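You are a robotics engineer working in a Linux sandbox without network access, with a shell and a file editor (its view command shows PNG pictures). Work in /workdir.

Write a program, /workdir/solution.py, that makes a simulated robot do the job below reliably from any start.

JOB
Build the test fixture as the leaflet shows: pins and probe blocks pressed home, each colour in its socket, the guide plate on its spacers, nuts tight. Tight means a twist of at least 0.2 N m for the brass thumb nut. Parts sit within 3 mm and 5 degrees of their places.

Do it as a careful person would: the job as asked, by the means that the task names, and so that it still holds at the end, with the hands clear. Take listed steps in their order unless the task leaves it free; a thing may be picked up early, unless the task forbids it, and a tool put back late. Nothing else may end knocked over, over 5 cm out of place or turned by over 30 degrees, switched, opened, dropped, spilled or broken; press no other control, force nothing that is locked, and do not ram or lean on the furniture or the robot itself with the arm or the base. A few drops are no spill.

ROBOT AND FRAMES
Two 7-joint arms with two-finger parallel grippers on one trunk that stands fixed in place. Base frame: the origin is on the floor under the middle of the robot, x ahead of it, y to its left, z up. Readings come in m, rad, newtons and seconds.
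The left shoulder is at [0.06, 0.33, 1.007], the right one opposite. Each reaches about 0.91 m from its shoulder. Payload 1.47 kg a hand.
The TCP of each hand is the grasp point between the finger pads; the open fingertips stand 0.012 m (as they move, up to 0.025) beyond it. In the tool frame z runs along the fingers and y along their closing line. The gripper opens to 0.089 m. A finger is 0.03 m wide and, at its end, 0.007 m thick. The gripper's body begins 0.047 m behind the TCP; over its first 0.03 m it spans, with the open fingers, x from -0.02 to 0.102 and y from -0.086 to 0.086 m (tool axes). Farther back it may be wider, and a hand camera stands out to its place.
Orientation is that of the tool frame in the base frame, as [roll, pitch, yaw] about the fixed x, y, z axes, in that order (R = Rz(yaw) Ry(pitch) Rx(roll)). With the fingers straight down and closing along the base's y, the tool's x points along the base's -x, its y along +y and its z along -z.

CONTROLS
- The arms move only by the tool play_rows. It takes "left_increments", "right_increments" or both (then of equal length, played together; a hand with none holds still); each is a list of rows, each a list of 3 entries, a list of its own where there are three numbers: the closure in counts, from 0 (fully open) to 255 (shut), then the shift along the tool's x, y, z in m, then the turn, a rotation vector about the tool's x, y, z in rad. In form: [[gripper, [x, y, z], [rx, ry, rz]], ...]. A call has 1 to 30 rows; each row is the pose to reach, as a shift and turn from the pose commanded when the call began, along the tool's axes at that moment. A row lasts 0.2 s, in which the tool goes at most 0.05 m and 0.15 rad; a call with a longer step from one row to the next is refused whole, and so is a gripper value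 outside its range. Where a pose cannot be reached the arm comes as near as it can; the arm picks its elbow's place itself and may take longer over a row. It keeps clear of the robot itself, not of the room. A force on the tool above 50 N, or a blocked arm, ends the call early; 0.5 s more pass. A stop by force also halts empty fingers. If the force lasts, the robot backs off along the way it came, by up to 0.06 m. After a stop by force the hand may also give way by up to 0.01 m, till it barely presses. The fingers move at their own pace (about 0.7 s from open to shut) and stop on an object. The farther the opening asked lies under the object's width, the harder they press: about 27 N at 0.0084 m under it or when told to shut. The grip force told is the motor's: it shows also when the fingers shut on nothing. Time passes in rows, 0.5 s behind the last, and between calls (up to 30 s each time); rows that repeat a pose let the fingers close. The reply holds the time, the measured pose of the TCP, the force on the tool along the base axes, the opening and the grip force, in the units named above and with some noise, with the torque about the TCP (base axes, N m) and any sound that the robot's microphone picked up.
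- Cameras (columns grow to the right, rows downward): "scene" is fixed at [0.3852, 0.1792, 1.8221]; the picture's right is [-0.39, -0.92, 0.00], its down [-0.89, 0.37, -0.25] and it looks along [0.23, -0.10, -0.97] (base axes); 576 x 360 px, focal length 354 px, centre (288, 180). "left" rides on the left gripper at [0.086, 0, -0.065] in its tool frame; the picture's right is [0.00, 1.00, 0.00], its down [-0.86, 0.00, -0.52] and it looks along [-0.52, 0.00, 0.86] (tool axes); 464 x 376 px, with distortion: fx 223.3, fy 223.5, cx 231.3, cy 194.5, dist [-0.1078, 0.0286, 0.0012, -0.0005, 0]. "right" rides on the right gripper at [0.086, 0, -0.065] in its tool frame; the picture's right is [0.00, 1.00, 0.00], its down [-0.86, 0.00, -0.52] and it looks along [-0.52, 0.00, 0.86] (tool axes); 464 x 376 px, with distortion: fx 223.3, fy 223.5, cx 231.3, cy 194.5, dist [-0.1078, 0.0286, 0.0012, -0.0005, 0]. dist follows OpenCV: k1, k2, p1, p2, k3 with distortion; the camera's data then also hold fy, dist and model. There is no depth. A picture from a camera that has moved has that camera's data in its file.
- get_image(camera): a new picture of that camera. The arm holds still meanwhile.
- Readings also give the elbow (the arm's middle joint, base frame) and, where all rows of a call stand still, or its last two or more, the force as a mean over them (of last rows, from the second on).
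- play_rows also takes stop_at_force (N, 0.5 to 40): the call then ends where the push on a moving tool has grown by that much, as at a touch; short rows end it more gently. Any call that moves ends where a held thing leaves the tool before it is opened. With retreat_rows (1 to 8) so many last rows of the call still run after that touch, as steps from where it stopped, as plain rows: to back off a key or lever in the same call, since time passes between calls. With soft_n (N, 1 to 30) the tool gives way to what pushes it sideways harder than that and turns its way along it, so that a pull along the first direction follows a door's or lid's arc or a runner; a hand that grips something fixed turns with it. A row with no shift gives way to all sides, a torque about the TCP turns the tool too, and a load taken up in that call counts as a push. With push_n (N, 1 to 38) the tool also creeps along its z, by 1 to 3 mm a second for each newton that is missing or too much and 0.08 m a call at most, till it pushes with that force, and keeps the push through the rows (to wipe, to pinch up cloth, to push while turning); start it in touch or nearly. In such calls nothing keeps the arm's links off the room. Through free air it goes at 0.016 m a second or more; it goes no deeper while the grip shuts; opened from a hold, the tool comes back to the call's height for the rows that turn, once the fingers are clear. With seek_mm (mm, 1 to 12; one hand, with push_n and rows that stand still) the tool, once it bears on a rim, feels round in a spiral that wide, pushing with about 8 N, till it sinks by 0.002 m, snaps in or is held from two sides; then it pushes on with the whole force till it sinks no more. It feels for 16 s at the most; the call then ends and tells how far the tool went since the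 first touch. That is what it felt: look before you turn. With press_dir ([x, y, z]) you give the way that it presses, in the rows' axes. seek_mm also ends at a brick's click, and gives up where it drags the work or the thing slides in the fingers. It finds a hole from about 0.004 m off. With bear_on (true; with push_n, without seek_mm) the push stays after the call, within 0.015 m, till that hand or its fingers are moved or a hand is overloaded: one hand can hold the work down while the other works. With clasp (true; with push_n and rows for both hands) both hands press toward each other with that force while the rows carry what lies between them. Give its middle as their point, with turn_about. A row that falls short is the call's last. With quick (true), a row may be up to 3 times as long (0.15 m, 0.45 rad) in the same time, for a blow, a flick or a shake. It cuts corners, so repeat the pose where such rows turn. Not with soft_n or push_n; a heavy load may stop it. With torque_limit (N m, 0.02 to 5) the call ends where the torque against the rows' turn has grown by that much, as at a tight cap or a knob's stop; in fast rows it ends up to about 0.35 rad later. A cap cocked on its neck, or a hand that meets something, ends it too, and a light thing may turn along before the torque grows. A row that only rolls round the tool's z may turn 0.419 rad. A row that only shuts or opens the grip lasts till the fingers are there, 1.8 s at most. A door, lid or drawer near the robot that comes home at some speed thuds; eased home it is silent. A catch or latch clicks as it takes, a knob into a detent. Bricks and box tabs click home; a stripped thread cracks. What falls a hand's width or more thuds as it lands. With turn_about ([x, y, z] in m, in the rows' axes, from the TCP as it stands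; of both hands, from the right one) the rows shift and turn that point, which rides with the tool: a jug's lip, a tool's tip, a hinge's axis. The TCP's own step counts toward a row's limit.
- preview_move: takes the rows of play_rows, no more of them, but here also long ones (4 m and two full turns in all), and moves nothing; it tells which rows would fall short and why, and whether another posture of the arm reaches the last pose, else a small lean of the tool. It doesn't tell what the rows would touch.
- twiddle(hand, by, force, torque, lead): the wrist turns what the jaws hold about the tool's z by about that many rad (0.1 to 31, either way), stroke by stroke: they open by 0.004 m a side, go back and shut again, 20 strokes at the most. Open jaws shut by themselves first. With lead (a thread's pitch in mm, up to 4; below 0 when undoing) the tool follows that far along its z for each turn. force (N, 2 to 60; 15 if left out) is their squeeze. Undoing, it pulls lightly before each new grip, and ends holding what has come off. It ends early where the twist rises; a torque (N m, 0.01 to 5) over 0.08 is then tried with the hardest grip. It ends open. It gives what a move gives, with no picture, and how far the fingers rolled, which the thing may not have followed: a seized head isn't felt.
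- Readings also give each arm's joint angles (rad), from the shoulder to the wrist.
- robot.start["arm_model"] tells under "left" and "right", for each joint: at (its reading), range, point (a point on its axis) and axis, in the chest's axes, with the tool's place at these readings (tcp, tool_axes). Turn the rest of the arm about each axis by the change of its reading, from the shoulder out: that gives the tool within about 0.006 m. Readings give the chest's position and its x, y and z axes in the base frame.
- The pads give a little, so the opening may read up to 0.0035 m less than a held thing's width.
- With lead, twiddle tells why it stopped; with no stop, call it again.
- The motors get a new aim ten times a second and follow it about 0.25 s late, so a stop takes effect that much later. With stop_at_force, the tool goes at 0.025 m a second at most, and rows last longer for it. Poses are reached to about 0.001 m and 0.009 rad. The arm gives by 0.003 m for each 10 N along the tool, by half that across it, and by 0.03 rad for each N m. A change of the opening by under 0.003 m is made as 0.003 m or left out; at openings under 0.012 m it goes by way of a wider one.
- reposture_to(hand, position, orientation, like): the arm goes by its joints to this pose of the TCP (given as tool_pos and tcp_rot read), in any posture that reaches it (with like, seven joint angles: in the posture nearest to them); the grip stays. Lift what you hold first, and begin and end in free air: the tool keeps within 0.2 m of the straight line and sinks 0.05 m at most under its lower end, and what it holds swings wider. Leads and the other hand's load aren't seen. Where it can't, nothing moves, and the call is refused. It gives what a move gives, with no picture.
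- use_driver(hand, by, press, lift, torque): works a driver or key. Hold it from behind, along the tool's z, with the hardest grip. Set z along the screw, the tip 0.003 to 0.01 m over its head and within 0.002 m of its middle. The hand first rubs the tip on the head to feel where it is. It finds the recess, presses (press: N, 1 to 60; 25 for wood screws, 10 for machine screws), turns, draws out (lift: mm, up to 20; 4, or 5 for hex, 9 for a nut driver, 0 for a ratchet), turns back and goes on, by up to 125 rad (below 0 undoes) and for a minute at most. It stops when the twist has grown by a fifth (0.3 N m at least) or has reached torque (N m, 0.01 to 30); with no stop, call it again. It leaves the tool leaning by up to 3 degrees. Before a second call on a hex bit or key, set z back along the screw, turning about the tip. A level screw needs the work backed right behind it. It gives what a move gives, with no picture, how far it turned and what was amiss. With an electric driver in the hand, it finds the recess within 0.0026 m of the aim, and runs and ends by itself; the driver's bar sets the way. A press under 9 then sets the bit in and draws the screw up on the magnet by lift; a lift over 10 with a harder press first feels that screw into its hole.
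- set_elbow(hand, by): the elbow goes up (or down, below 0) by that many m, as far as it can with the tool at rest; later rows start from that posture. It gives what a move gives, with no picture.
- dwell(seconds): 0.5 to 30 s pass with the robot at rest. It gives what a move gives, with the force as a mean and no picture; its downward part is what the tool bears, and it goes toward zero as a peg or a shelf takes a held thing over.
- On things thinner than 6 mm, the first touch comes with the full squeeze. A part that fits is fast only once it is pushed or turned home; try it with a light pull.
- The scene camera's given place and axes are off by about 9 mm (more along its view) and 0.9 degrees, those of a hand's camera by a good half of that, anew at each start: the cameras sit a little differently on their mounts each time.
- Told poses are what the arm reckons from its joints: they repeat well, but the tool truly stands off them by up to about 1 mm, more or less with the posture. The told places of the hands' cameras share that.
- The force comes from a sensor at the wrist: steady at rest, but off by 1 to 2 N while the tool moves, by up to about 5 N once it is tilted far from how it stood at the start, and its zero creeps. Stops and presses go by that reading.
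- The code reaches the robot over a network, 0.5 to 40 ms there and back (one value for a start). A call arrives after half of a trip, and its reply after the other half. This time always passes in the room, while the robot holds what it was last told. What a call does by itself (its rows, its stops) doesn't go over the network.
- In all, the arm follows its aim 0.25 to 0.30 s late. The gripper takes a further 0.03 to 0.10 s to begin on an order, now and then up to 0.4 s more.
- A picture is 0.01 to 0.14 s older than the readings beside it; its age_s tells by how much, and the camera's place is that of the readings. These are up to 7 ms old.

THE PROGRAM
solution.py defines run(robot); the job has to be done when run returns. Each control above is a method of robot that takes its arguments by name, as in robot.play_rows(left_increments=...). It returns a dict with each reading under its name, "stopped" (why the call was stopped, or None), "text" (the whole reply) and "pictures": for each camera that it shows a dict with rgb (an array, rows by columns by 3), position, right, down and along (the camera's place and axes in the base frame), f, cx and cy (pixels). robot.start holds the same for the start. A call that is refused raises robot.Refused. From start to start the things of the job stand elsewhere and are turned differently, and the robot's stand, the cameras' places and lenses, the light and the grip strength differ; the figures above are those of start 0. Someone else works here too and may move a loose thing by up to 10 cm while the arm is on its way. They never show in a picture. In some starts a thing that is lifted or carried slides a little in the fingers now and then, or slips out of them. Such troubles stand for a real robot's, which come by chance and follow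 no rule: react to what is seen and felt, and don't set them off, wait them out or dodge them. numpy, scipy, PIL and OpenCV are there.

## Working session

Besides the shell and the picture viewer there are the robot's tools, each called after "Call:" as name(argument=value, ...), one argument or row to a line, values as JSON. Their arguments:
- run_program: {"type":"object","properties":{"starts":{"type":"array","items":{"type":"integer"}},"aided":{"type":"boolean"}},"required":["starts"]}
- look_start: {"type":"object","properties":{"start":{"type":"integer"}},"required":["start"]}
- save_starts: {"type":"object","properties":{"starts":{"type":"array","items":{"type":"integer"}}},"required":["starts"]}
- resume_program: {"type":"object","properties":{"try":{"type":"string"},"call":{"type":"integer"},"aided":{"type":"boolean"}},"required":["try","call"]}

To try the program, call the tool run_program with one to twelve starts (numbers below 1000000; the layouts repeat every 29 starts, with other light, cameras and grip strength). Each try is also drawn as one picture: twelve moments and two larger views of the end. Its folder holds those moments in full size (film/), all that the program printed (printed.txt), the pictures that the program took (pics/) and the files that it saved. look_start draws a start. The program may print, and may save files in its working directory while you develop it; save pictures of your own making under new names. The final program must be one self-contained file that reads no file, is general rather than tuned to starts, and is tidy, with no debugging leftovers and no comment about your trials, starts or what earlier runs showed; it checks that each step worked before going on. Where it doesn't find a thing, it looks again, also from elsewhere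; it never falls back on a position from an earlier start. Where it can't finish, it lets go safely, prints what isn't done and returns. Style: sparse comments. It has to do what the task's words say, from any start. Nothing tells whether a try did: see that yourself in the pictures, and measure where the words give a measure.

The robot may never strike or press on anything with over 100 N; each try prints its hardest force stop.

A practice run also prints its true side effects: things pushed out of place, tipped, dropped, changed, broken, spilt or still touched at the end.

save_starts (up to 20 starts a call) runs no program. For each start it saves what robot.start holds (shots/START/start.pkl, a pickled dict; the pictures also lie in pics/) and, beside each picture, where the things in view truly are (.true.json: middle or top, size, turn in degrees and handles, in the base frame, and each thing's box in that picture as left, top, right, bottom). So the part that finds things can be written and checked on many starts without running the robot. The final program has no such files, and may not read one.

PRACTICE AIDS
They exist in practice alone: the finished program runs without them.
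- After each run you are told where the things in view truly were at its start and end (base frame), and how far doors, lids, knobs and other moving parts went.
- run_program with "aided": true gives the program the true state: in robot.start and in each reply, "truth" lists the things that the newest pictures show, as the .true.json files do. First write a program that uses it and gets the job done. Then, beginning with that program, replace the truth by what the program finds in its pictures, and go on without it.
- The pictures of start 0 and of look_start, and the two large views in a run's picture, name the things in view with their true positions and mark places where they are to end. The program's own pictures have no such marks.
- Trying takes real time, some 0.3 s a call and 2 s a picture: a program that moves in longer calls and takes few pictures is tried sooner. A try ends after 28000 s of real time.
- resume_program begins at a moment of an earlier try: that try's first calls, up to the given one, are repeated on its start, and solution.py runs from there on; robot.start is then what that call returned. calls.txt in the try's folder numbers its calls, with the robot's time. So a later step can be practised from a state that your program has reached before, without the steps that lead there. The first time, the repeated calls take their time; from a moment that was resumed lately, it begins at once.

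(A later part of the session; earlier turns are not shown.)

```bash
cd /workdir && for s in 36 40 46 49 52; do awk '/>> plan/{p=$0} /left the tool/{match($0,/row [0-9]+/); print FILENAME, $1, $5, substr($0,RSTART,RLENGTH), $6,$7,$8, p}' runs/035_start$s/log.txt | sed 's/runs.035_//; s/.log.txt//; s/>> plan//'; done; sed -n '/^== 8 /,/^== 9 /p' runs/035_start49/log.txt | grep -A14 "lowered 8.5" | sed 's/ q=[^]]*\]//' | cut -c1-260;  sed -n '/^== 8 /,/^== 9 /p' runs/035_start49/log.txt | grep "truth\|in hand\|plan"
```

```text
start36 #810 2 row 2 p=[0.5697, 0.0189, 0.813]  nut [-123.   86.  -37.] rG0.8[a10 x-0 d3]
start36 #985 15 row 9 p=[0.59, 0.0388, 0.8826]  nut [-171.  391.  -45.] rG0.6[a30 x-9 d3]
start40 #144 14 row 5 p=[0.6495, -0.1994, 0.8937]  pin [ -12. -153.  -38.] rR5.2[a-100 x8 d2]
start46 #325 4 row 4 p=[0.5447, 0.0303, 0.8601]  blue block [ 17. -88.  16.] rG0.3[a0 x-0 d5]
start46 #641 30 row 11 p=[0.5023, -0.2536, 0.8306]  yellow block [ -70. -350.  -37.] rS5.3[a80 x-4 d4]
start46 #714 9 row 9 p=[0.4848, 0.1224, 0.9023]  spacer [-176.  282.  -29.] rG0.3[a5 x0 d5]
start49 #1553 11 row 1 p=[0.679, 0.0004, 0.9938]  nut [-121.  255.  -33.] lG0.0[a-30 x1 d3]
start52 #90 14 row 10 p=[0.5439, 0.0515, 0.8457]  red block [107. -95. -37.] rR6.3skew15[a100 x-8 d5]
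start52 #175 18 row 4 p=[0.7372, -0.3017, 0.8305]  pin [ 131. -347.  -39.] rR5.9[a100 x-4 d2]
start52 #547 7 row 6 p=[0.5038, -0.0944, 0.811]  blue block [-140. -134.  -37.] lR25.5[a90 x-0 d5]
   lowered 8.5 [-0.3  0.3]
  #696 t=989 r play 3 push_n=20 press_dir=[-0.09  0.01  1.  ] seek_mm=3 p=[0.6868, 0.0226, 0.8428] op=0.0178 F=[-4.9, -5.4, 9.8]  
   pressed 3.9 [-2.4  1.1] 0
  #697 t=991 r play 1 p=[0.6868, 0.0224, 0.8429] op=0.0259 F=[0.2, 0.1, 0.2]  
  #698 t=992 r play 3 p=[0.6858, 0.0269, 0.8814] op=0.0259 F=[0.1, 0.0, 0.0]  
  #699 t=993 r play 1 p=[0.6859, 0.0269, 0.8812] op=0.0259 F=[0.0, 0.1, 0.0]  
  #700 t=994 r play 1 p=[0.6865, 0.0233, 0.8874] op=0.0259 F=[0.2, 0.1, 0.2]  
  #701 t=994 r play 1 p=[0.6865, 0.0235, 0.8876] op=0.0259 F=[0.4, 0.0, 0.1]  
  #702 pic right
      truth confirm [-2.7  1.9  5.4] tilt 11 vs 0
   confirm yellow block [-6.   1.2  0.1] [-2.2 -1.6 -1.7] 0.41
>> plan yellow block [-6. 43. 16.] rG0.8[a5 x4 d5]
  #703 t=997 r play 2 p=[0.6837, 0.023, 0.8839] op=0.0301 F=[0.0, -0.1, 0.0]  
  #704 t=998 r play 1 p=[0.6836, 0.0229, 0.8839] op=0.0301 F=[0.1, 0.1, 0.1]  
  #705 pic right
>> plan yellow block [-139.   11.  -37.] rS13.3skew30[a90 x-12 d5]
      truth confirm [ 1.3  1.  -0.6] tilt 90 vs 90
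      truth hand [ 0.3  1.3 -4.6] tilt 1 vs 0
   in hand [-0.4 -0.  -1.5] [-0.2  0.5  0.3] 0.05
      truth confirm [2.1 0.6 0.4] tilt 0 vs 0
>> plan yellow block [ 20. -90.  16.] rG0.7[a5 x4 d5]
      truth confirm [0.7 0.6 0.4] tilt 0 vs 0
      truth hand [ 0.3  0.9 -0. ] tilt 1 vs 0
   in hand [-0.5  0.2 -0. ] [-0.5  0.4  0. ] 0.32
      truth confirm [-2.7  1.9  5.4] tilt 11 vs 0
>> plan yellow block [-6. 43. 16.] rG0.8[a5 x4 d5]
      truth confirm [3.3 0.8 5.4] tilt 11 vs 0
      truth hand [3.3 1.2 5.5] tilt 11 vs 0
   in hand [0.2 0.3 0. ] [-0.2 -0.2  0.9] 0.25
      truth confirm [-12.5   0.9   1.4] tilt 66 vs 0
>> plan yellow block [-10.  42.  20.] rS5.7[a-50 x0 d4]
      truth confirm [-0.4  0.6 -0.9] tilt 65 vs 67
      truth hand [0.6 0.6 0.1] tilt 1 vs 0
   in hand [ 0.2 -0.4 -0.9] [-1.  0. -0.] 0.54
      truth confirm [0.3 0.9 0.4] tilt 0 vs 0
>> plan yellow block [ 18. -90.  16.] rG1.2[a5 x4 d5]
      truth confirm [0.5 0.5 0.4] tilt 0 vs 0
      truth hand [0.1 0.7 0.2] tilt 0 vs 0
   in hand [-0.3  0.8 -0. ] [-0.   1.  -0.1] 0.29
      truth confirm [0.2 0.9 1.4] tilt 2 vs 0
```

```bash
cd /workdir && wc -l src/*.py && cat src/a_base.py src/b_shape.py src/c_hand.py
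```

```text
   76 src/a_base.py
   75 src/b_shape.py
   45 src/c_hand.py
  184 src/d_view.py
  278 src/e_arm.py
  181 src/f_parts.py
  122 src/g_survey.py
  237 src/h_scene.py
  251 src/i_plan.py
  351 src/j_work.py
   24 src/k_run.py
 1824 total
"""Builds the test fixture: pins, probe blocks, spacers, guide plate and thumb nuts."""
from contextlib import suppress
from copy import copy
from functools import cache
from itertools import product

import cv2
import numpy as np
from scipy.spatial.transform import Rotation

MM = 0.001
CELL = 4 * MM
DEG = np.pi / 180
X, Y, UP = np.eye(3)


def unit(v):
    return v / np.maximum(np.linalg.norm(v, axis=-1, keepdims=True), 1e-12)


def dot(a, b):
    return np.sum(a * b, -1)


def angle(a, b):
    return np.arccos(np.clip(dot(a, b), -1, 1))


def heading(yaw):
    yaw = np.asarray(yaw, float)
    return np.stack([np.cos(yaw), np.sin(yaw), 0 * yaw], -1)


def bearing(v):
    return np.arctan2(v[..., 1], v[..., 0])


def wrap(turn, period=2 * np.pi):
    return (turn + period / 2) % period - period / 2


def grid(*ranges):
    return np.stack(np.meshgrid(*ranges, indexing='ij'), -1).reshape(-1, len(ranges))


def frame(x, z, origin=0.0):
    x, z, origin = np.broadcast_arrays(x, z, origin)
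    pose = np.zeros(x.shape[:-1] + (4, 4))
    pose[..., :3, :] = np.stack([x, np.cross(z, x), z, origin], -1)
    pose[..., 3, 3] = 1
    return pose


def motion(shift=0.0, turn=(0.0, 0.0, 0.0)):
    shift, turn = np.broadcast_arrays(np.asarray(shift, float), np.asarray(turn, float))
    axes = Rotation.from_rotvec(turn.reshape(-1, 3).copy()).as_matrix().reshape(turn.shape + (3,))
    return frame(axes[..., 0], axes[..., 2], shift)


def inverse(pose):
    back = pose.copy()
    back[..., :3, :3] = np.swapaxes(pose[..., :3, :3], -1, -2)
    back[..., :3, 3] = -dot(back[..., :3, :3], pose[..., None, :3, 3])
    return back


def carry(pose, points):
    return points @ np.swapaxes(pose[..., :3, :3], -1, -2) + pose[..., None, :3, 3]


def shifted(pose, by):
    return motion(by) @ pose


def twist(pose):
    return Rotation.from_matrix(pose[..., :3, :3]).as_rotvec()
def box(x, y, half_x, half_y, bottom, top, bore=0):
    return 0, x, y, half_x, half_y, bottom, top, bore


def rod(x, y, radius, bottom, top, bore=0):
    return 1, x, y, radius, radius, bottom, top, bore


class Shape:
    """Upright boxes and rods, given in mm, with their edges sampled about every `step` mm."""

    def __init__(self, prisms, step=2.0, marks=(), shiny=False):
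        self.prisms, self.step, self.shiny = list(prisms), step * MM, shiny
        table = np.array(self.prisms, float)
        self.round = table[:, 0] > 0
        self.middle = np.c_[table[:, 1:3], table[:, 5:7].mean(1)] * MM
        self.half = np.c_[table[:, 3:5], (table[:, 6] - table[:, 5]) / 2] * MM
        self.edges = np.concatenate([self._edges(*p) for p in self.prisms + list(marks)])
        square = np.tile(grid((-1, 1), (-1, 1), [0]), (3, 1))
        rings = np.where(self.round[:, None, None], heading(np.arange(12) * 30 * DEG), square)
        self.corners = self.middle[:, None] + np.concatenate([rings + UP, rings - UP], 1) * self.half[:, None]

    def _line(self, a, b):
        count = max(1, round(np.linalg.norm(b - a) / self.step))
        ends = np.linspace(a, b, count + 1)
        return np.stack([ends[:-1], ends[1:]], 1)

    def _edges(self, is_round, *sizes):
        x, y, half_x, half_y, bottom, top, bore = np.array(sizes) * MM
        lines = []
        for half in [(half_x, half_y, 0)] + [(bore, bore, 0)] * int(bore > 0):
            if is_round:
                count = max(4, round(2 * np.pi * half[0] / self.step))
                ring = heading(np.linspace(0, 2 * np.pi, count + 1)) * half + [x, y, 0]
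            else:
                ring = np.array([[1, 1, 0], [-1, 1, 0], [-1, -1, 0], [1, -1, 0], [1, 1, 0]]) * half + [x, y, 0]
            for a, b in zip(ring, ring[1:]):
                lines += [self._line(a + z * UP, b + z * UP) for z in {bottom, top}]
                if not is_round and half[0] != bore and top > bottom:
                    lines.append(self._line(a + bottom * UP, a + top * UP))
        return np.concatenate(lines)

    def outline(self, eye):
        """The pieces of edge, and of streaks on shiny rods, that an eye at this place in the shape's frame sees."""
        lines = [self.edges]
        for middle, half in zip(self.middle[self.round], self.half[self.round]):
            across = np.linspace(-1, 1, 1 + int(np.ceil(half[0] / (2 * MM))) if self.shiny else 2)
            sides = heading(bearing(eye - middle) + np.arcsin(across)) * half[0]
            limb = self._line(middle - half * UP, middle + half * UP)
            lines += [limb + side for side in sides]
        lines = np.concatenate(lines)
        return lines[~self.hides(lines.mean(1), eye)]

    def hides(self, points, eye, grow=-0.4 * MM):
        start = points[:, None] - self.middle
        ray = eye - points[:, None] + 1e-9
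        half = np.maximum(self.half + grow, 1e-5)
        mid, span = -start / ray, half / np.abs(ray)
        if self.round.any():
            flat = dot(ray[..., :2], ray[..., :2])
            near = -dot(start[..., :2], ray[..., :2]) / flat
            chord = near ** 2 - (dot(start[..., :2], start[..., :2]) - half[:, 0] ** 2) / flat
            mid[:, self.round, :2] = near[:, self.round, None]
            span[:, self.round, :2] = (np.sign(chord) * np.sqrt(np.abs(chord)))[:, self.round, None]
        return (np.minimum((mid + span).min(-1), 1) > np.maximum((mid - span).max(-1), 0)).any(1)

    def skin(self, step):
        points = []
        for is_round, middle, half in zip(self.round, self.middle, self.half):
            cube = grid(*[np.linspace(-1, 1, int(np.ceil(2 * h / step)) + 1) for h in half])
            cube = cube[np.abs(cube).max(1) > 0.999]
            if is_round:
                cube[:, :2] = unit(cube[:, :2]) * np.abs(cube[:, :2]).max(1, keepdims=True)
            points.append(middle + cube * half)
        return np.concatenate(points)
def fingertip(opening):
    return np.sqrt((55 * MM) ** 2 - (opening / 2 - 8.9 * MM) ** 2) - 30 * MM


def finger_prisms(opening):
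    gap, tip = opening / 2 / MM, fingertip(opening) / MM
    prisms = []
    for side in (1, -1):
        prisms += [box(0, side * (gap + 3.3), 15, 3.3, tip - 41, tip),
                   box(0, side * (gap + 9.8), 8, 3.3, tip - 41, tip - 9.5),
                   box(0, side * (gap + 13), 14, 12, tip - 55, tip - 39)]
        for low, high, inner, outer in ((-42, tip - 55, 0.8 * gap, gap + 35), (-52, -42, 0.5 * gap, 0.9 * gap + 45),
                                        (-75, -52, 0, 0.7 * gap + 56)):
            prisms.append(box(0, side * (inner + outer) / 2, 14, (outer - inner) / 2, low, high))
    return prisms


HOUSING = [box(4, 0, 26, 52, -85, -47), box(0, 0, 36, 52, -160, -85), box(-45, 0, 12, 17, -122, -83),
           box(92, 0, 18, 15, -100, -66), box(62, 0, 30, 12, -130, -95), rod(0, 0, 40, -290, -160)]
STROKE = 88.8 * MM

TABLE, BOARD = -54, -46
SOCKETS = [(x, y) for x in (40, 0, -40) for y in (42, 0, -42)]
BUSHES = [(20, 70), (-20, -70)]
STUDS = [(57, -92), (-57, 92), (-57, -92), (57, 92)]
SITES = [(18, -90), (-18, 90)]
STUD_TOP, RAIL_TOP = 52, -34
FIXTURE = Shape([box(0, 0, 74.6, 109.6, BOARD, 0), box(-80, -58, 4, 27, -32, -17)]
                + [box(x, y, 9.7, 9.7, 0, 8, 6.9) for x, y in SOCKETS]
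                + [rod(x, y, 7, 0, 10, 3.5) for x, y in BUSHES]
                + [rod(x, y, 3.9, 0, STUD_TOP) for x, y in STUDS], step=3,
                marks=[box(-67, 0, 4.1, 35.2, 0, 0)] + [rod(x, y, 2.5, 0, 0, 1) for x, y in grid((-68, 68), (-60, 60))])
TRAY = Shape([box(-20, 0, 159.5, 369.3, TABLE, BOARD)]
             + [box(32.5 + x, y - 248, 11.6, 11.6, BOARD, -37, 6.7) for x, y in grid((-58, 0, 58), (-58, 0, 58))]
             + [box(-104.5, y, 8.6, 8.6, BOARD, -35.3, 3.7) for y in (-215.4, -280.4)]
             + [rod(-69.7, y, 3.7, BOARD, -37.6) for y in (167, 223, 279, 335)]
             + [box(55, y, 60, 4.5, BOARD, RAIL_TOP) for y in (236.5, 276.5)],
             step=4, marks=[box(-168, 0, 10.8, 75, BOARD, BOARD)])
LEAFLET_LEAN = 58 * DEG
DECK_HEIGHT = 0.8
SWEEP = (100, 60, -0.6), (90, 210, 0), (70, 350, 0.6), (-110, 340, 0.8), (-125, 200, 0), (-130, 60, -0.6)
PANEL_SCALE, PANEL_HEIGHT = 0.456, 47
PANEL = Shape([box(0, 0, 70 * PANEL_SCALE, 105 * PANEL_SCALE, 0, 0)],
              marks=[rod(x * PANEL_SCALE, y * PANEL_SCALE, 4, 0, 0) for x, y in SOCKETS])
LEAFLET = Shape([box(x, 107, 5, 215, -1, 0) for x in range(-50, 255, 10)], 500)
```

```bash
cd /workdir && cat src/d_view.py src/e_arm.py
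```

```text
def sample(image, pixels):
    flat = np.ascontiguousarray(pixels, np.complex64).reshape(-1)
    padded = np.zeros((len(flat) // 512 + 1) * 512, np.complex64)
    padded[:len(flat)] = flat
    values = cv2.remap(image, padded.view(np.float32).reshape(-1, 512, 2), None, cv2.INTER_LINEAR)
    return values.reshape((-1,) + image.shape[2:])[:len(flat)].reshape(pixels.shape + image.shape[2:])


def whole(pixels):
    return np.round(np.stack([pixels.real, pixels.imag], -1)).astype(np.int32)


def blur(image, sigma):
    return cv2.GaussianBlur(image, (0, 0), sigma)


def camera_pose(picture):
    along = unit(np.array(picture['along'], float))
    return frame(unit(np.cross(picture['down'], along)), along, np.array(picture['position'], float))


class View:
    """A picture with its camera. Pixels are complex numbers, column + 1j * row."""

    def __init__(self, picture, carrier, mount, fingers=None):
        self.rgb = np.asarray(picture['rgb'], np.float32)
        self.carrier, self.mount, self.fingers = carrier, mount, fingers
        self.focal = picture['f'], picture.get('fy', picture['f'])
        self.centre = picture['cx'] + 1j * picture['cy'] - (0.5 + 0.5j)
        self.dist = picture.get('dist', [0] * 5)
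        smooth = blur(self.rgb, 0.7) / (self.rgb.mean() + 40)
        slope = (cv2.Scharr(smooth, cv2.CV_32F, 1, 0) + 1j * cv2.Scharr(smooth, cv2.CV_32F, 0, 1)) / 32
        doubled = (slope ** 2).mean(-1)
        strength = np.sqrt(np.abs(doubled)) + 1e-9
        self.noise = max(float(np.percentile(strength, 40)), 0.002)
        self.sharp = self._planes(doubled / strength)
        self.soft = self._planes(doubled / (strength ** 2 + (3 * self.noise + 0.008) ** 2))

    @staticmethod
    def _planes(field):
        return np.dstack([field.real, field.imag]).astype(np.float32)

    @property
    def pose(self):
        return self.carrier @ self.mount

    @property
    def eye(self):
        return self.pose[:3, 3]

    def project(self, points, pose=None):
        pose = self.pose if pose is None else pose
        x, y, depth = (pose[:3, :3].T @ (points.reshape(-1, 3) - pose[:3, 3]).T).reshape((3,) + points.shape[:-1])
        x, y = x / np.maximum(depth, MM), y / np.maximum(depth, MM)
        k1, k2, p1, p2, k3 = self.dist
        r = np.minimum(x * x + y * y, 4.0)
        scale = 1 + r * (k1 + r * (k2 + r * k3))
        column = self.focal[0] * (x * scale + 2 * p1 * x * y + p2 * (r + 2 * x * x))
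        row = self.focal[1] * (y * scale + 2 * p2 * x * y + p1 * (r + 2 * y * y))
        return column + 1j * row + self.centre

    def shows(self, points, bodies=(), border=3):
        pixels = self.project(points)
        rows, columns = self.rgb.shape[:2]
        seen = (np.abs(pixels.real - columns / 2) < columns / 2 - border)
        seen &= np.abs(pixels.imag - rows / 2) < rows / 2 - border
        blockers = [(*body, -MM) for body in bodies] + ([(self.fingers, self.carrier, MM)] if self.fingers else [])
        for shape, pose, grow in blockers:
            back = inverse(pose)
            seen[seen] = ~shape.hides(carry(back, points[seen]), carry(back, self.eye)[0], grow)
        return seen

    def outline(self, shape, pose, bodies=()):
        lines = shape.outline(carry(inverse(pose), self.eye)[0])
        return lines[self.shows(carry(pose, lines.mean(1)), bodies)]

    def accounted(self, bodies):
        """A mask of the pixels at the bodies' edges and on their small pieces."""
        known = np.zeros(self.rgb.shape[:2], np.uint8)
        for shape, pose in bodies:
            cv2.polylines(known, whole(self.project(carry(pose, self.outline(shape, pose, bodies)))), False, 1)
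            for corners in carry(pose, shape.corners[shape.half[:, :2].min(1) < 30 * MM]):
                if ((corners - self.eye) @ self.pose[:3, 2]).min() > 5 * MM:
                    cv2.fillConvexPoly(known, cv2.convexHull(whole(self.project(corners))), 1)
        return cv2.dilate(known, cv2.getStructuringElement(cv2.MORPH_ELLIPSE, (5, 5)))[..., None]

    def trace(self, lines):
        """Middles, normals and lengths in the picture of pieces of edge."""
        ends = self.project(lines)
        along = ends[..., 1] - ends[..., 0]
        length = np.abs(along) + 1e-9
        return ends.mean(-1), 1j * along / length, length

    @staticmethod
    def response(field, pixels, normals):
        values, doubled = sample(field, pixels), normals ** 2
        return values[..., 0] * doubled.real + values[..., 1] * doubled.imag

    def match(self, lines, reach):
        """For each piece of edge the picture's edge beside it: pixel, normal and weight."""
        middles, normals, lengths = self.trace(lines)
        offsets = np.arange(-reach - 1.0, reach + 1.1, 0.5)
        profile = self.response(self.sharp, middles[:, None] + offsets * normals[:, None], normals[:, None])
        before, here, after = profile[:, :-2], profile[:, 1:-1], profile[:, 2:]
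        merit = np.maximum(here, 0) / (np.abs(here) + 3 * self.noise + 0.02) * ((here >= before) & (here > after))
        merit = merit * np.exp(-(offsets[1:-1] / (reach + 0.5)) ** 2)
        best = np.arange(len(lines)), merit.argmax(1)
        bend = np.minimum(before[best] - 2 * here[best] + after[best], -1e-6)
        offset = offsets[1:-1][best[1]] + np.clip((before[best] - after[best]) / bend / 4, -0.5, 0.5)
        return middles + offset * normals, normals, merit[best] ** 2 * np.minimum(lengths, 3)


def adjust(misfit, start, spread, slack):
    """One robust Gauss-Newton step; misfit(values) gives residuals in pixels and their weights."""
    residuals, weights = misfit(start)
    slopes = np.stack([(misfit(start + 0.01 * step)[0] - residuals) * 100 for step in np.diag(spread)], 1)
    step = np.zeros(len(start))
    for _ in range(3):
        trust = weights / (1 + ((residuals + slopes @ step) / slack) ** 2) / (4 * slack ** 2)
        normal = slopes.T @ (slopes * trust[:, None]) + np.eye(len(start))
        step = -np.linalg.solve(normal, slopes.T @ (trust * residuals) + start / spread)
    return start + step * spread


class Sighting:
    """The edges of a shape, paired with the edges beside them in one view."""

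    def __init__(self, view, shape, pose, reach, bodies=()):
        lines = view.outline(shape, pose, bodies)
        self.view, self.points = view, lines.mean(1)
        self.pixels, self.normals, self.weights = view.match(carry(pose, lines), reach)

    def misfit(self, pose, camera=None):
        return ((self.view.project(carry(pose, self.points), camera) - self.pixels) * self.normals.conj()).real


def nudged(pose, values):
    return motion(pose[:3, 3] + values[..., :3], values[..., 3:]) @ shifted(pose, -pose[:3, 3])


def fit(shape, pose, views, reaches, spread, bodies=()):
    """Moves a shape onto its edges in the views; spread is how far each of the six coordinates may be off."""
    values = np.zeros(6)
    for reach in reaches:
        seen = [Sighting(view, shape, nudged(pose, values), reach, bodies) for view in views]
        weights = np.concatenate([s.weights for s in seen])

        def misfit(trial):
            moved = nudged(pose, trial)
            return np.concatenate([s.misfit(moved) for s in seen]), weights
        values = adjust(misfit, values, spread, max(reach / 3, 0.5))
    return nudged(pose, values)


def spread_of(across, up, lean, turn):
    return np.array([across * MM, across * MM, up * MM, lean * DEG, lean * DEG, turn * DEG]) + 1e-7


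def level_shifts(reach, step, heights=(0,)):
    steps = np.arange(-round(reach / step), round(reach / step) + 1) * step
    return grid(steps, steps, heights) * MM


def slide(shape, poses, view, shifts):
    """The one among the poses, each tried with all shifts, whose edges the view shows best."""
    field, best = blur(view.soft, max(1.6, 0.5 / np.linalg.norm(view.eye - poses[0][:3, 3]))), []
    for pose in poses:
        lines = carry(pose, view.outline(shape, pose))
        lines = lines[::len(lines) // 400 + 1]
        _, normals, lengths = view.trace(lines)
        scores = np.concatenate([view.response(field, view.project(lines.mean(1) + some[:, None]), normals) @ lengths
                                 for some in np.array_split(shifts, len(shifts) // 400 + 1)])
        best.append((scores.max(), shifted(pose, shifts[scores.argmax()])))
    return max(best, key=lambda b: b[0])[1]


def agreement(shape, pose, views, bodies=()):
    """The share of the shape's visible edges that the views confirm, and the length in pixels of those edges."""
    found = length = 0.0
    for view in views:
        middles, normals, lengths = view.trace(carry(pose, view.outline(shape, pose, bodies)))
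        found += view.response(view.soft, middles, normals) @ lengths
        length += lengths.sum()
    return found / (length + 10), length
HOPELESS = 100


class Terrain:
    """A height map in millimetre cells, and how far a hand stays above it."""
    SIZE = 1000, 1600
    CORNER = np.array([-0.45, -0.8])

    def __init__(self, kit, bodies, clutter=None):
        self.origin = kit[:2, 3] + self.CORNER
        self.heights = np.full(self.SIZE, kit[2, 3] + TABLE * MM, np.float32)
        if clutter is not None:
            self.heights += clutter
        prisms = np.concatenate([carry(pose, shape.corners) for shape, pose in bodies])
        for corners in sorted(prisms, key=lambda c: c[:, 2].max()):
            hull = cv2.convexHull(np.round((corners[:, :2] - self.origin) / MM)[:, ::-1].astype(np.int32))
            cv2.fillConvexPoly(self.heights, hull, corners[:, 2].max())
        self.grown, self.board = {0: self.heights}, kit[2, 3] + BOARD * MM

    def height(self, points, margin=0):
        """The height under the points, with things widened by a margin in mm; a negative one drops small things."""
        if margin not in self.grown:
            kind = cv2.MORPH_ELLIPSE if 1 < margin < 6 else cv2.MORPH_RECT
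            brush = cv2.getStructuringElement(kind, (2 * abs(margin) + 1,) * 2)
            self.grown[margin] = cv2.morphologyEx(self.heights, cv2.MORPH_DILATE if margin > 0 else cv2.MORPH_OPEN, brush)
        cells = ((points[..., :2] - self.origin) / MM + 0.5).astype(np.int32)
        return self.grown[margin][cells[..., 0].clip(0, self.SIZE[0] - 1), cells[..., 1].clip(0, self.SIZE[1] - 1)]

    def gap(self, poses, points, margin):
        placed = carry(poses, points)
        return (placed[..., 2] - self.height(placed, margin)).min(-1)

    def headroom(self, poses, points, margin):
        """The gap, allowing for a part that may have been put anywhere meanwhile."""
        placed = carry(poses, points)
        return (placed[..., 2] - self.height(placed, margin).clip(self.board + 24 * MM)).min(-1)

    def rested(self, poses, points):
        return shifted(poses, -self.gap(poses, points, 0)[..., None] * UP)


@cache
def skin_at(millimetres, step):
    prisms = finger_prisms(millimetres * MM)
    ends = prisms[:3] + prisms[6:9]
    return Shape(ends, 50).skin(step * MM), Shape([p for p in prisms if p not in ends] + HOUSING, 50).skin(14 * MM)


def hand_skin(opening, step):
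    """Points on the fingers, `step` mm apart, and on the rest of the hand."""
    return skin_at(round(opening / MM), step)


def cheapest(costs, surcharge):
    """The least total and its index; the surcharge is worked out for no more candidates than need be."""
    order = np.argsort(costs)[:(costs < HOPELESS).sum()]
    least, best = HOPELESS, 0
    for first in range(0, len(order), 100):
        batch = order[first:first + 100]
        if costs[batch[0]] > least - 0.1:
            break
        totals = costs[batch] + surcharge(batch)
        if totals.min() < least:
            least, best = totals.min(), batch[totals.argmin()]
    return least, best


def leaning(z, yaw):
    """The tool along z, with the camera towards yaw as it would be with the tool straight down."""
    down = frame(heading(yaw), -UP)
    axis = np.cross(-UP, z)
    return motion(0, unit(axis) * np.arccos(np.clip(-z[..., 2:], -1, 1))) @ down


def slanted(lean, way):
    return heading(way) * np.sin(lean)[..., None] - UP * np.cos(lean)[..., None]


def yaw_of(pose):
    return bearing((inverse(leaning(pose[..., :3, 2], 0.0)) @ pose)[..., :3, 0] * [1, -1, 1])


def distance(a, b):
    """How many rows it takes from one pose to the other."""
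    change = inverse(a) @ b
    turn = np.arccos(np.clip((np.trace(change, axis1=-2, axis2=-1) - 2) / 2, -1, 1))
    return np.maximum(np.linalg.norm(change[..., :3, 3], axis=-1) / 0.044, turn / 0.135)


def straight(a, b):
    change, share = inverse(a) @ b, np.linspace(0, 1, 200)[:, None]
    return a @ motion(share * change[:3, 3], share * twist(change))


def paced(path, pace=1.0):
    """Rows along a finely sampled path, slowing at its end."""
    way = np.r_[0, np.cumsum(distance(path[:-1], path[1:]))] / pace
    rest = np.r_[0, 0.2, np.arange(0.75, way[-1] + 1)]
    rest = rest[:np.searchsorted(rest, way[-1]) + 1]
    marks = way[-1] * (1 - rest[-2::-1] / rest[-1]) if len(rest) > 1 else way[-1:]
    return list(path[np.minimum(np.searchsorted(way, marks), len(path) - 1)])


class Arm:
    def __init__(self, robot, name):
        self.robot, self.name, self.side = robot, name, 1 if name == 'left' else -1
        model = robot.start['arm_model'][name]
        points, axes = np.array(model['point']), np.array(model['axis'])
        self.shoulder = points[0] + robot.start['chest position']
        self.upper = np.linalg.norm(points[3] - points[0])
        self.fore = np.linalg.norm(points[4] - points[3])
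        self.kink = np.arccos(abs(unit(points[4] - points[3]) @ axes[4]))
        hand = np.array(model['tcp']) - points[4]
        self.length = hand @ model['tool_axes'][2]
        self.offset = np.sqrt(hand @ hand - self.length ** 2)
        self.bias, self.snaps = np.zeros(3), 0
        self.read(robot.start)
        self.mount = inverse(self.pose) @ camera_pose(robot.start['pictures'][name])
        self.aim, self.grip, self.parked, self.load = self.pose, self.opening, False, np.zeros((0, 3))

    def read(self, reply):
        self.reply = reply
        turn = Rotation.from_euler('xyz', reply[self.name + '_tcp_rot']).as_rotvec()
        self.pose = motion(reply[self.name + '_tool_pos'] + self.bias, turn)
        self.opening = reply[self.name + '_opening']
        self.force = np.array(reply[self.name + '_contact_force'])
        self.joints = np.array(reply[self.name + '_joint angles'])
        self.last_joint = -self.side * self.joints[6]
        self.snaps += 'snap' in (reply.get('heard') or '')

    def correct(self, by):
        self.bias, self.pose, self.aim = self.bias + by, shifted(self.pose, by), shifted(self.aim, by)

    def posture(self, poses):
        """With the elbow up: the spare reach, and the wrist's swivel, bend and spin."""
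        x, z = poses[..., :3, 0], poses[..., :3, 2]
        flange = poses[..., :3, 3] - self.length * z - self.shoulder
        fore = unit(flange * [1, 1, 0])
        for _ in range(6):
            out = unit(fore - dot(fore, z)[..., None] * z)
            wrist = flange - self.offset * out
            span = np.linalg.norm(wrist, axis=-1)
            inner = np.arccos(np.clip((span ** 2 + self.fore ** 2 - self.upper ** 2) / (2 * span * self.fore), -1, 1))
            pitch = (np.arcsin(wrist[..., 2] / span) - inner - self.kink)[..., None]
            fore = unit(wrist * [1, 1, 0]) * np.cos(pitch) + UP * np.sin(pitch)
        swivel, bend = angle(unit(np.cross(fore, z)), unit(np.cross(UP, fore))), angle(fore, z)
        spin = np.arctan2(dot(np.cross(out, x), z), dot(out, x))
        return self.upper + self.fore - span, swivel, bend, spin

    def strain(self, poses):
        """0 for easy poses, growing towards the arm's limits and above HOPELESS beyond them."""
        spare, swivel, bend, spin = self.posture(poses)
        near = np.stack([(0.03 - spare) / 0.026, (spare - 0.36) / 0.08, (swivel - np.minimum(1.6, 1.3 * bend)) / 0.6,
                         (0.7 - bend) / 0.35, (bend - 2.2) / 0.5, (np.abs(spin) - 2.1) / 0.62]).clip(0)
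        return (near ** 2).sum(0) + HOPELESS * (near.max(0) > 1)

    def play(self, poses, grips=None, **options):
        """Runs through the poses and returns why the arm stopped early, if it did."""
        grips = [self.grip] * len(poses) if grips is None else grips
        self.parked = False
        for first in range(0, len(poses), 30):
            changes = inverse(self.aim) @ np.array(poses[first:first + 30])
            rows = [[int(round(255 * (1 - np.clip(grip / STROKE, 0, 1)))), change[:3, 3].tolist(), twist(change).tolist()]
                    for grip, change in zip(grips[first:], changes)]
            self.read(self.robot.play_rows(**{self.name + '_increments': rows}, **options))
            self.aim, self.grip = poses[first + len(rows) - 1], grips[first + len(rows) - 1]
            if self.reply['stopped'] or 'push_n' in options:
                self.aim = self.pose
                return self.reply['stopped']
        return None

    def off_aim(self):
        change = inverse(self.aim) @ self.pose
        return max(np.linalg.norm(change[:3, 3]) / (1.3 * MM), np.linalg.norm(twist(change)) / 0.014)

    def settle(self):
        """Waits for a lagging arm and makes up for a lasting offset from its aim."""
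        target = self.aim
        for _ in range(4):
            if self.off_aim() < 1:
                return True
            before = self.pose
            self.play([self.aim])
            if self.off_aim() > 1 and distance(before, self.pose) < 0.025:
                self.aim = self.pose
                self.play(paced(straight(self.aim, target)))
        return self.off_aim() < 2.5

    def move(self, target, pace=1.0, **options):
        return self.play(paced(straight(self.aim, target), pace), **options)

    def set_grip(self, opening):
        self.play([self.aim], [opening])

    def twiddle(self, **options):
        self.read(self.robot.twiddle(hand=self.name, **options))
        self.aim, self.grip = self.pose, self.opening
        return self.reply['stopped']

    def route(self, target, terrain, opening=0.0):
        """Up, over the terrain like a taut string, and down; the wrist neither straightens nor passes its stop."""
        share = np.linspace(0, 1, 400)[:, None]
        ends = np.array([self.aim, target])
        places, tools = [ends[0, :3, k] + share * (ends[1, :3, k] - ends[0, :3, k]) for k in (3, 2)]
        inward = unit((self.shoulder - places) * [1, 1, 0]) * np.sin(np.pi * share)
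        yaws, share = yaw_of(ends), share[:, 0]

        def turned(by, lean):
            return shifted(leaning(unit(tools + lean * inward), yaws[0] + share * by), places)

        def last_spin(by):
            spin = np.unwrap(self.posture(turned(by, lean))[3])
            return abs(spin[-1] - spin[0] + self.last_joint + wrap(spin[0] - self.last_joint))

        def risk(lean):
            spare, _, bend, _ = self.posture(turned(0, lean)[::10])
            return ((0.7 - bend).clip(0) ** 2).max() + ((0.02 - spare).clip(0) ** 2).max() * 1500 + 0.04 * lean
        lean = min((0, 0.15, 0.3, 0.5, 0.75), key=risk)
        path = turned(min(wrap(yaws[1] - yaws[0]) + np.array([0, 2, -2]) * np.pi, key=last_spin), lean)
        points = np.concatenate([*hand_skin(self.opening, 8), *hand_skin(max(self.opening, opening), 8), self.load])
        checked = np.linspace(0, 399, int(6 * distance(*ends)) + 8).astype(int)
        least = places[checked, 2] + np.maximum(12 * MM - terrain.headroom(path[checked], points, 8), 0)
        path[:, 2, 3] = np.interp(share, *upper_hull(share[checked], least))
        legs = straight(ends[0], path[0]), path, straight(path[-1], ends[1])
        return [row for leg in legs if leg is path or distance(leg[0], leg[-1]) > 0.02 for row in paced(leg)]

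    def travel(self, target, terrain, opening=None):
        """Goes to the target and tells whether it got there. The posture drifts as the arm moves, so it is put right."""
        if self.off_aim() > 2:
            self.aim = self.pose
        if abs(self.joints[2]) > 1.4 or self.joints[5] < 0.1:
            self.unwind(terrain)
        opening = self.grip if opening is None else opening
        rows = self.route(target, terrain, opening)
        if self.play(rows, [self.grip] * (len(rows) // 2) + [opening] * (len(rows) - len(rows) // 2)):
            return False
        if 0.45 < abs(self.joints[2]) < 1.4:
            self.read(self.robot.set_elbow(hand=self.name, by=0.3))
        return self.settle()

    def unwind(self, terrain):
        """Goes back to the usual posture, at a place where the upper arm stands upright and the hand has room."""
        self.aim = self.pose
        place = self.shoulder + [0.43, 0, 0]
        self.play(self.route(shifted(self.aim, place - self.aim[:3, 3]), terrain))
        with suppress(self.robot.Refused):
            self.read(self.robot.reposture_to(hand=self.name, position=place.tolist(), orientation=[np.pi, 0, 0],
                                              like=[0, 0, 0, 2, 0, 1, 0]))
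        self.aim = self.pose

    def vantage(self, target, span, terrain, sight=-UP, aside=0.0, spin=None):
        """The cost and pose of the best view of the target from about this far, and this angle aside from a line of sight."""
        lean, way, yaw, far = grid(np.arange(2, 55, 10), np.arange(0, 360, 20), np.arange(0, 360, 20), (1, 1.25, 1.6, 2.1)).T
        tools = leaning(slanted(lean * DEG, way * DEG), yaw * DEG)
        rays = tools[:, :3, :3] @ self.mount[:3, :3] @ unit(np.array([0, -0.15, 1]))
        poses = shifted(tools, target - span * far[:, None] * rays - (tools @ self.mount)[:, :3, 3])
        cost = self.strain(poses) + 6 * np.log(far) + 20 * (angle(rays, unit(sight)) - aside) ** 2
        cost += 10 * (angle(rays, -UP) - 0.55).clip(0) ** 2
        cost += np.abs(self.posture(poses)[3] - (self.last_joint if spin is None else spin)) * (0.5 if spin is None else 3)
        lines = target - rays[:, None] * np.arange(30, 130, 5)[:, None] * MM
        cost += 8 * (lines[..., 2] < terrain.height(lines, 8)).any(1)
        points = np.concatenate([*hand_skin(STROKE, 8), self.load])
        cost, best = cheapest(cost, lambda some: HOPELESS * (terrain.headroom(poses[some], points, 15) < 16 * MM))
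        return cost, poses[best]

    def look(self):
        self.play([self.aim])
        picture = self.robot.get_image(camera=self.name)['pictures'][self.name]
        return View(picture, self.pose, self.mount, Shape(finger_prisms(self.opening) + HOUSING[:1], 50))


def upper_hull(xs, ys):
    hull = []
    for x, y in zip(xs, ys):
        while len(hull) > 1 and (hull[-1][1] - hull[-2][1]) * (x - hull[-2][0]) <= (y - hull[-2][1]) * (hull[-1][0] - hull[-2][0]):
            hull.pop()
        hull.append((x, y))
    return np.transpose(hull)
```

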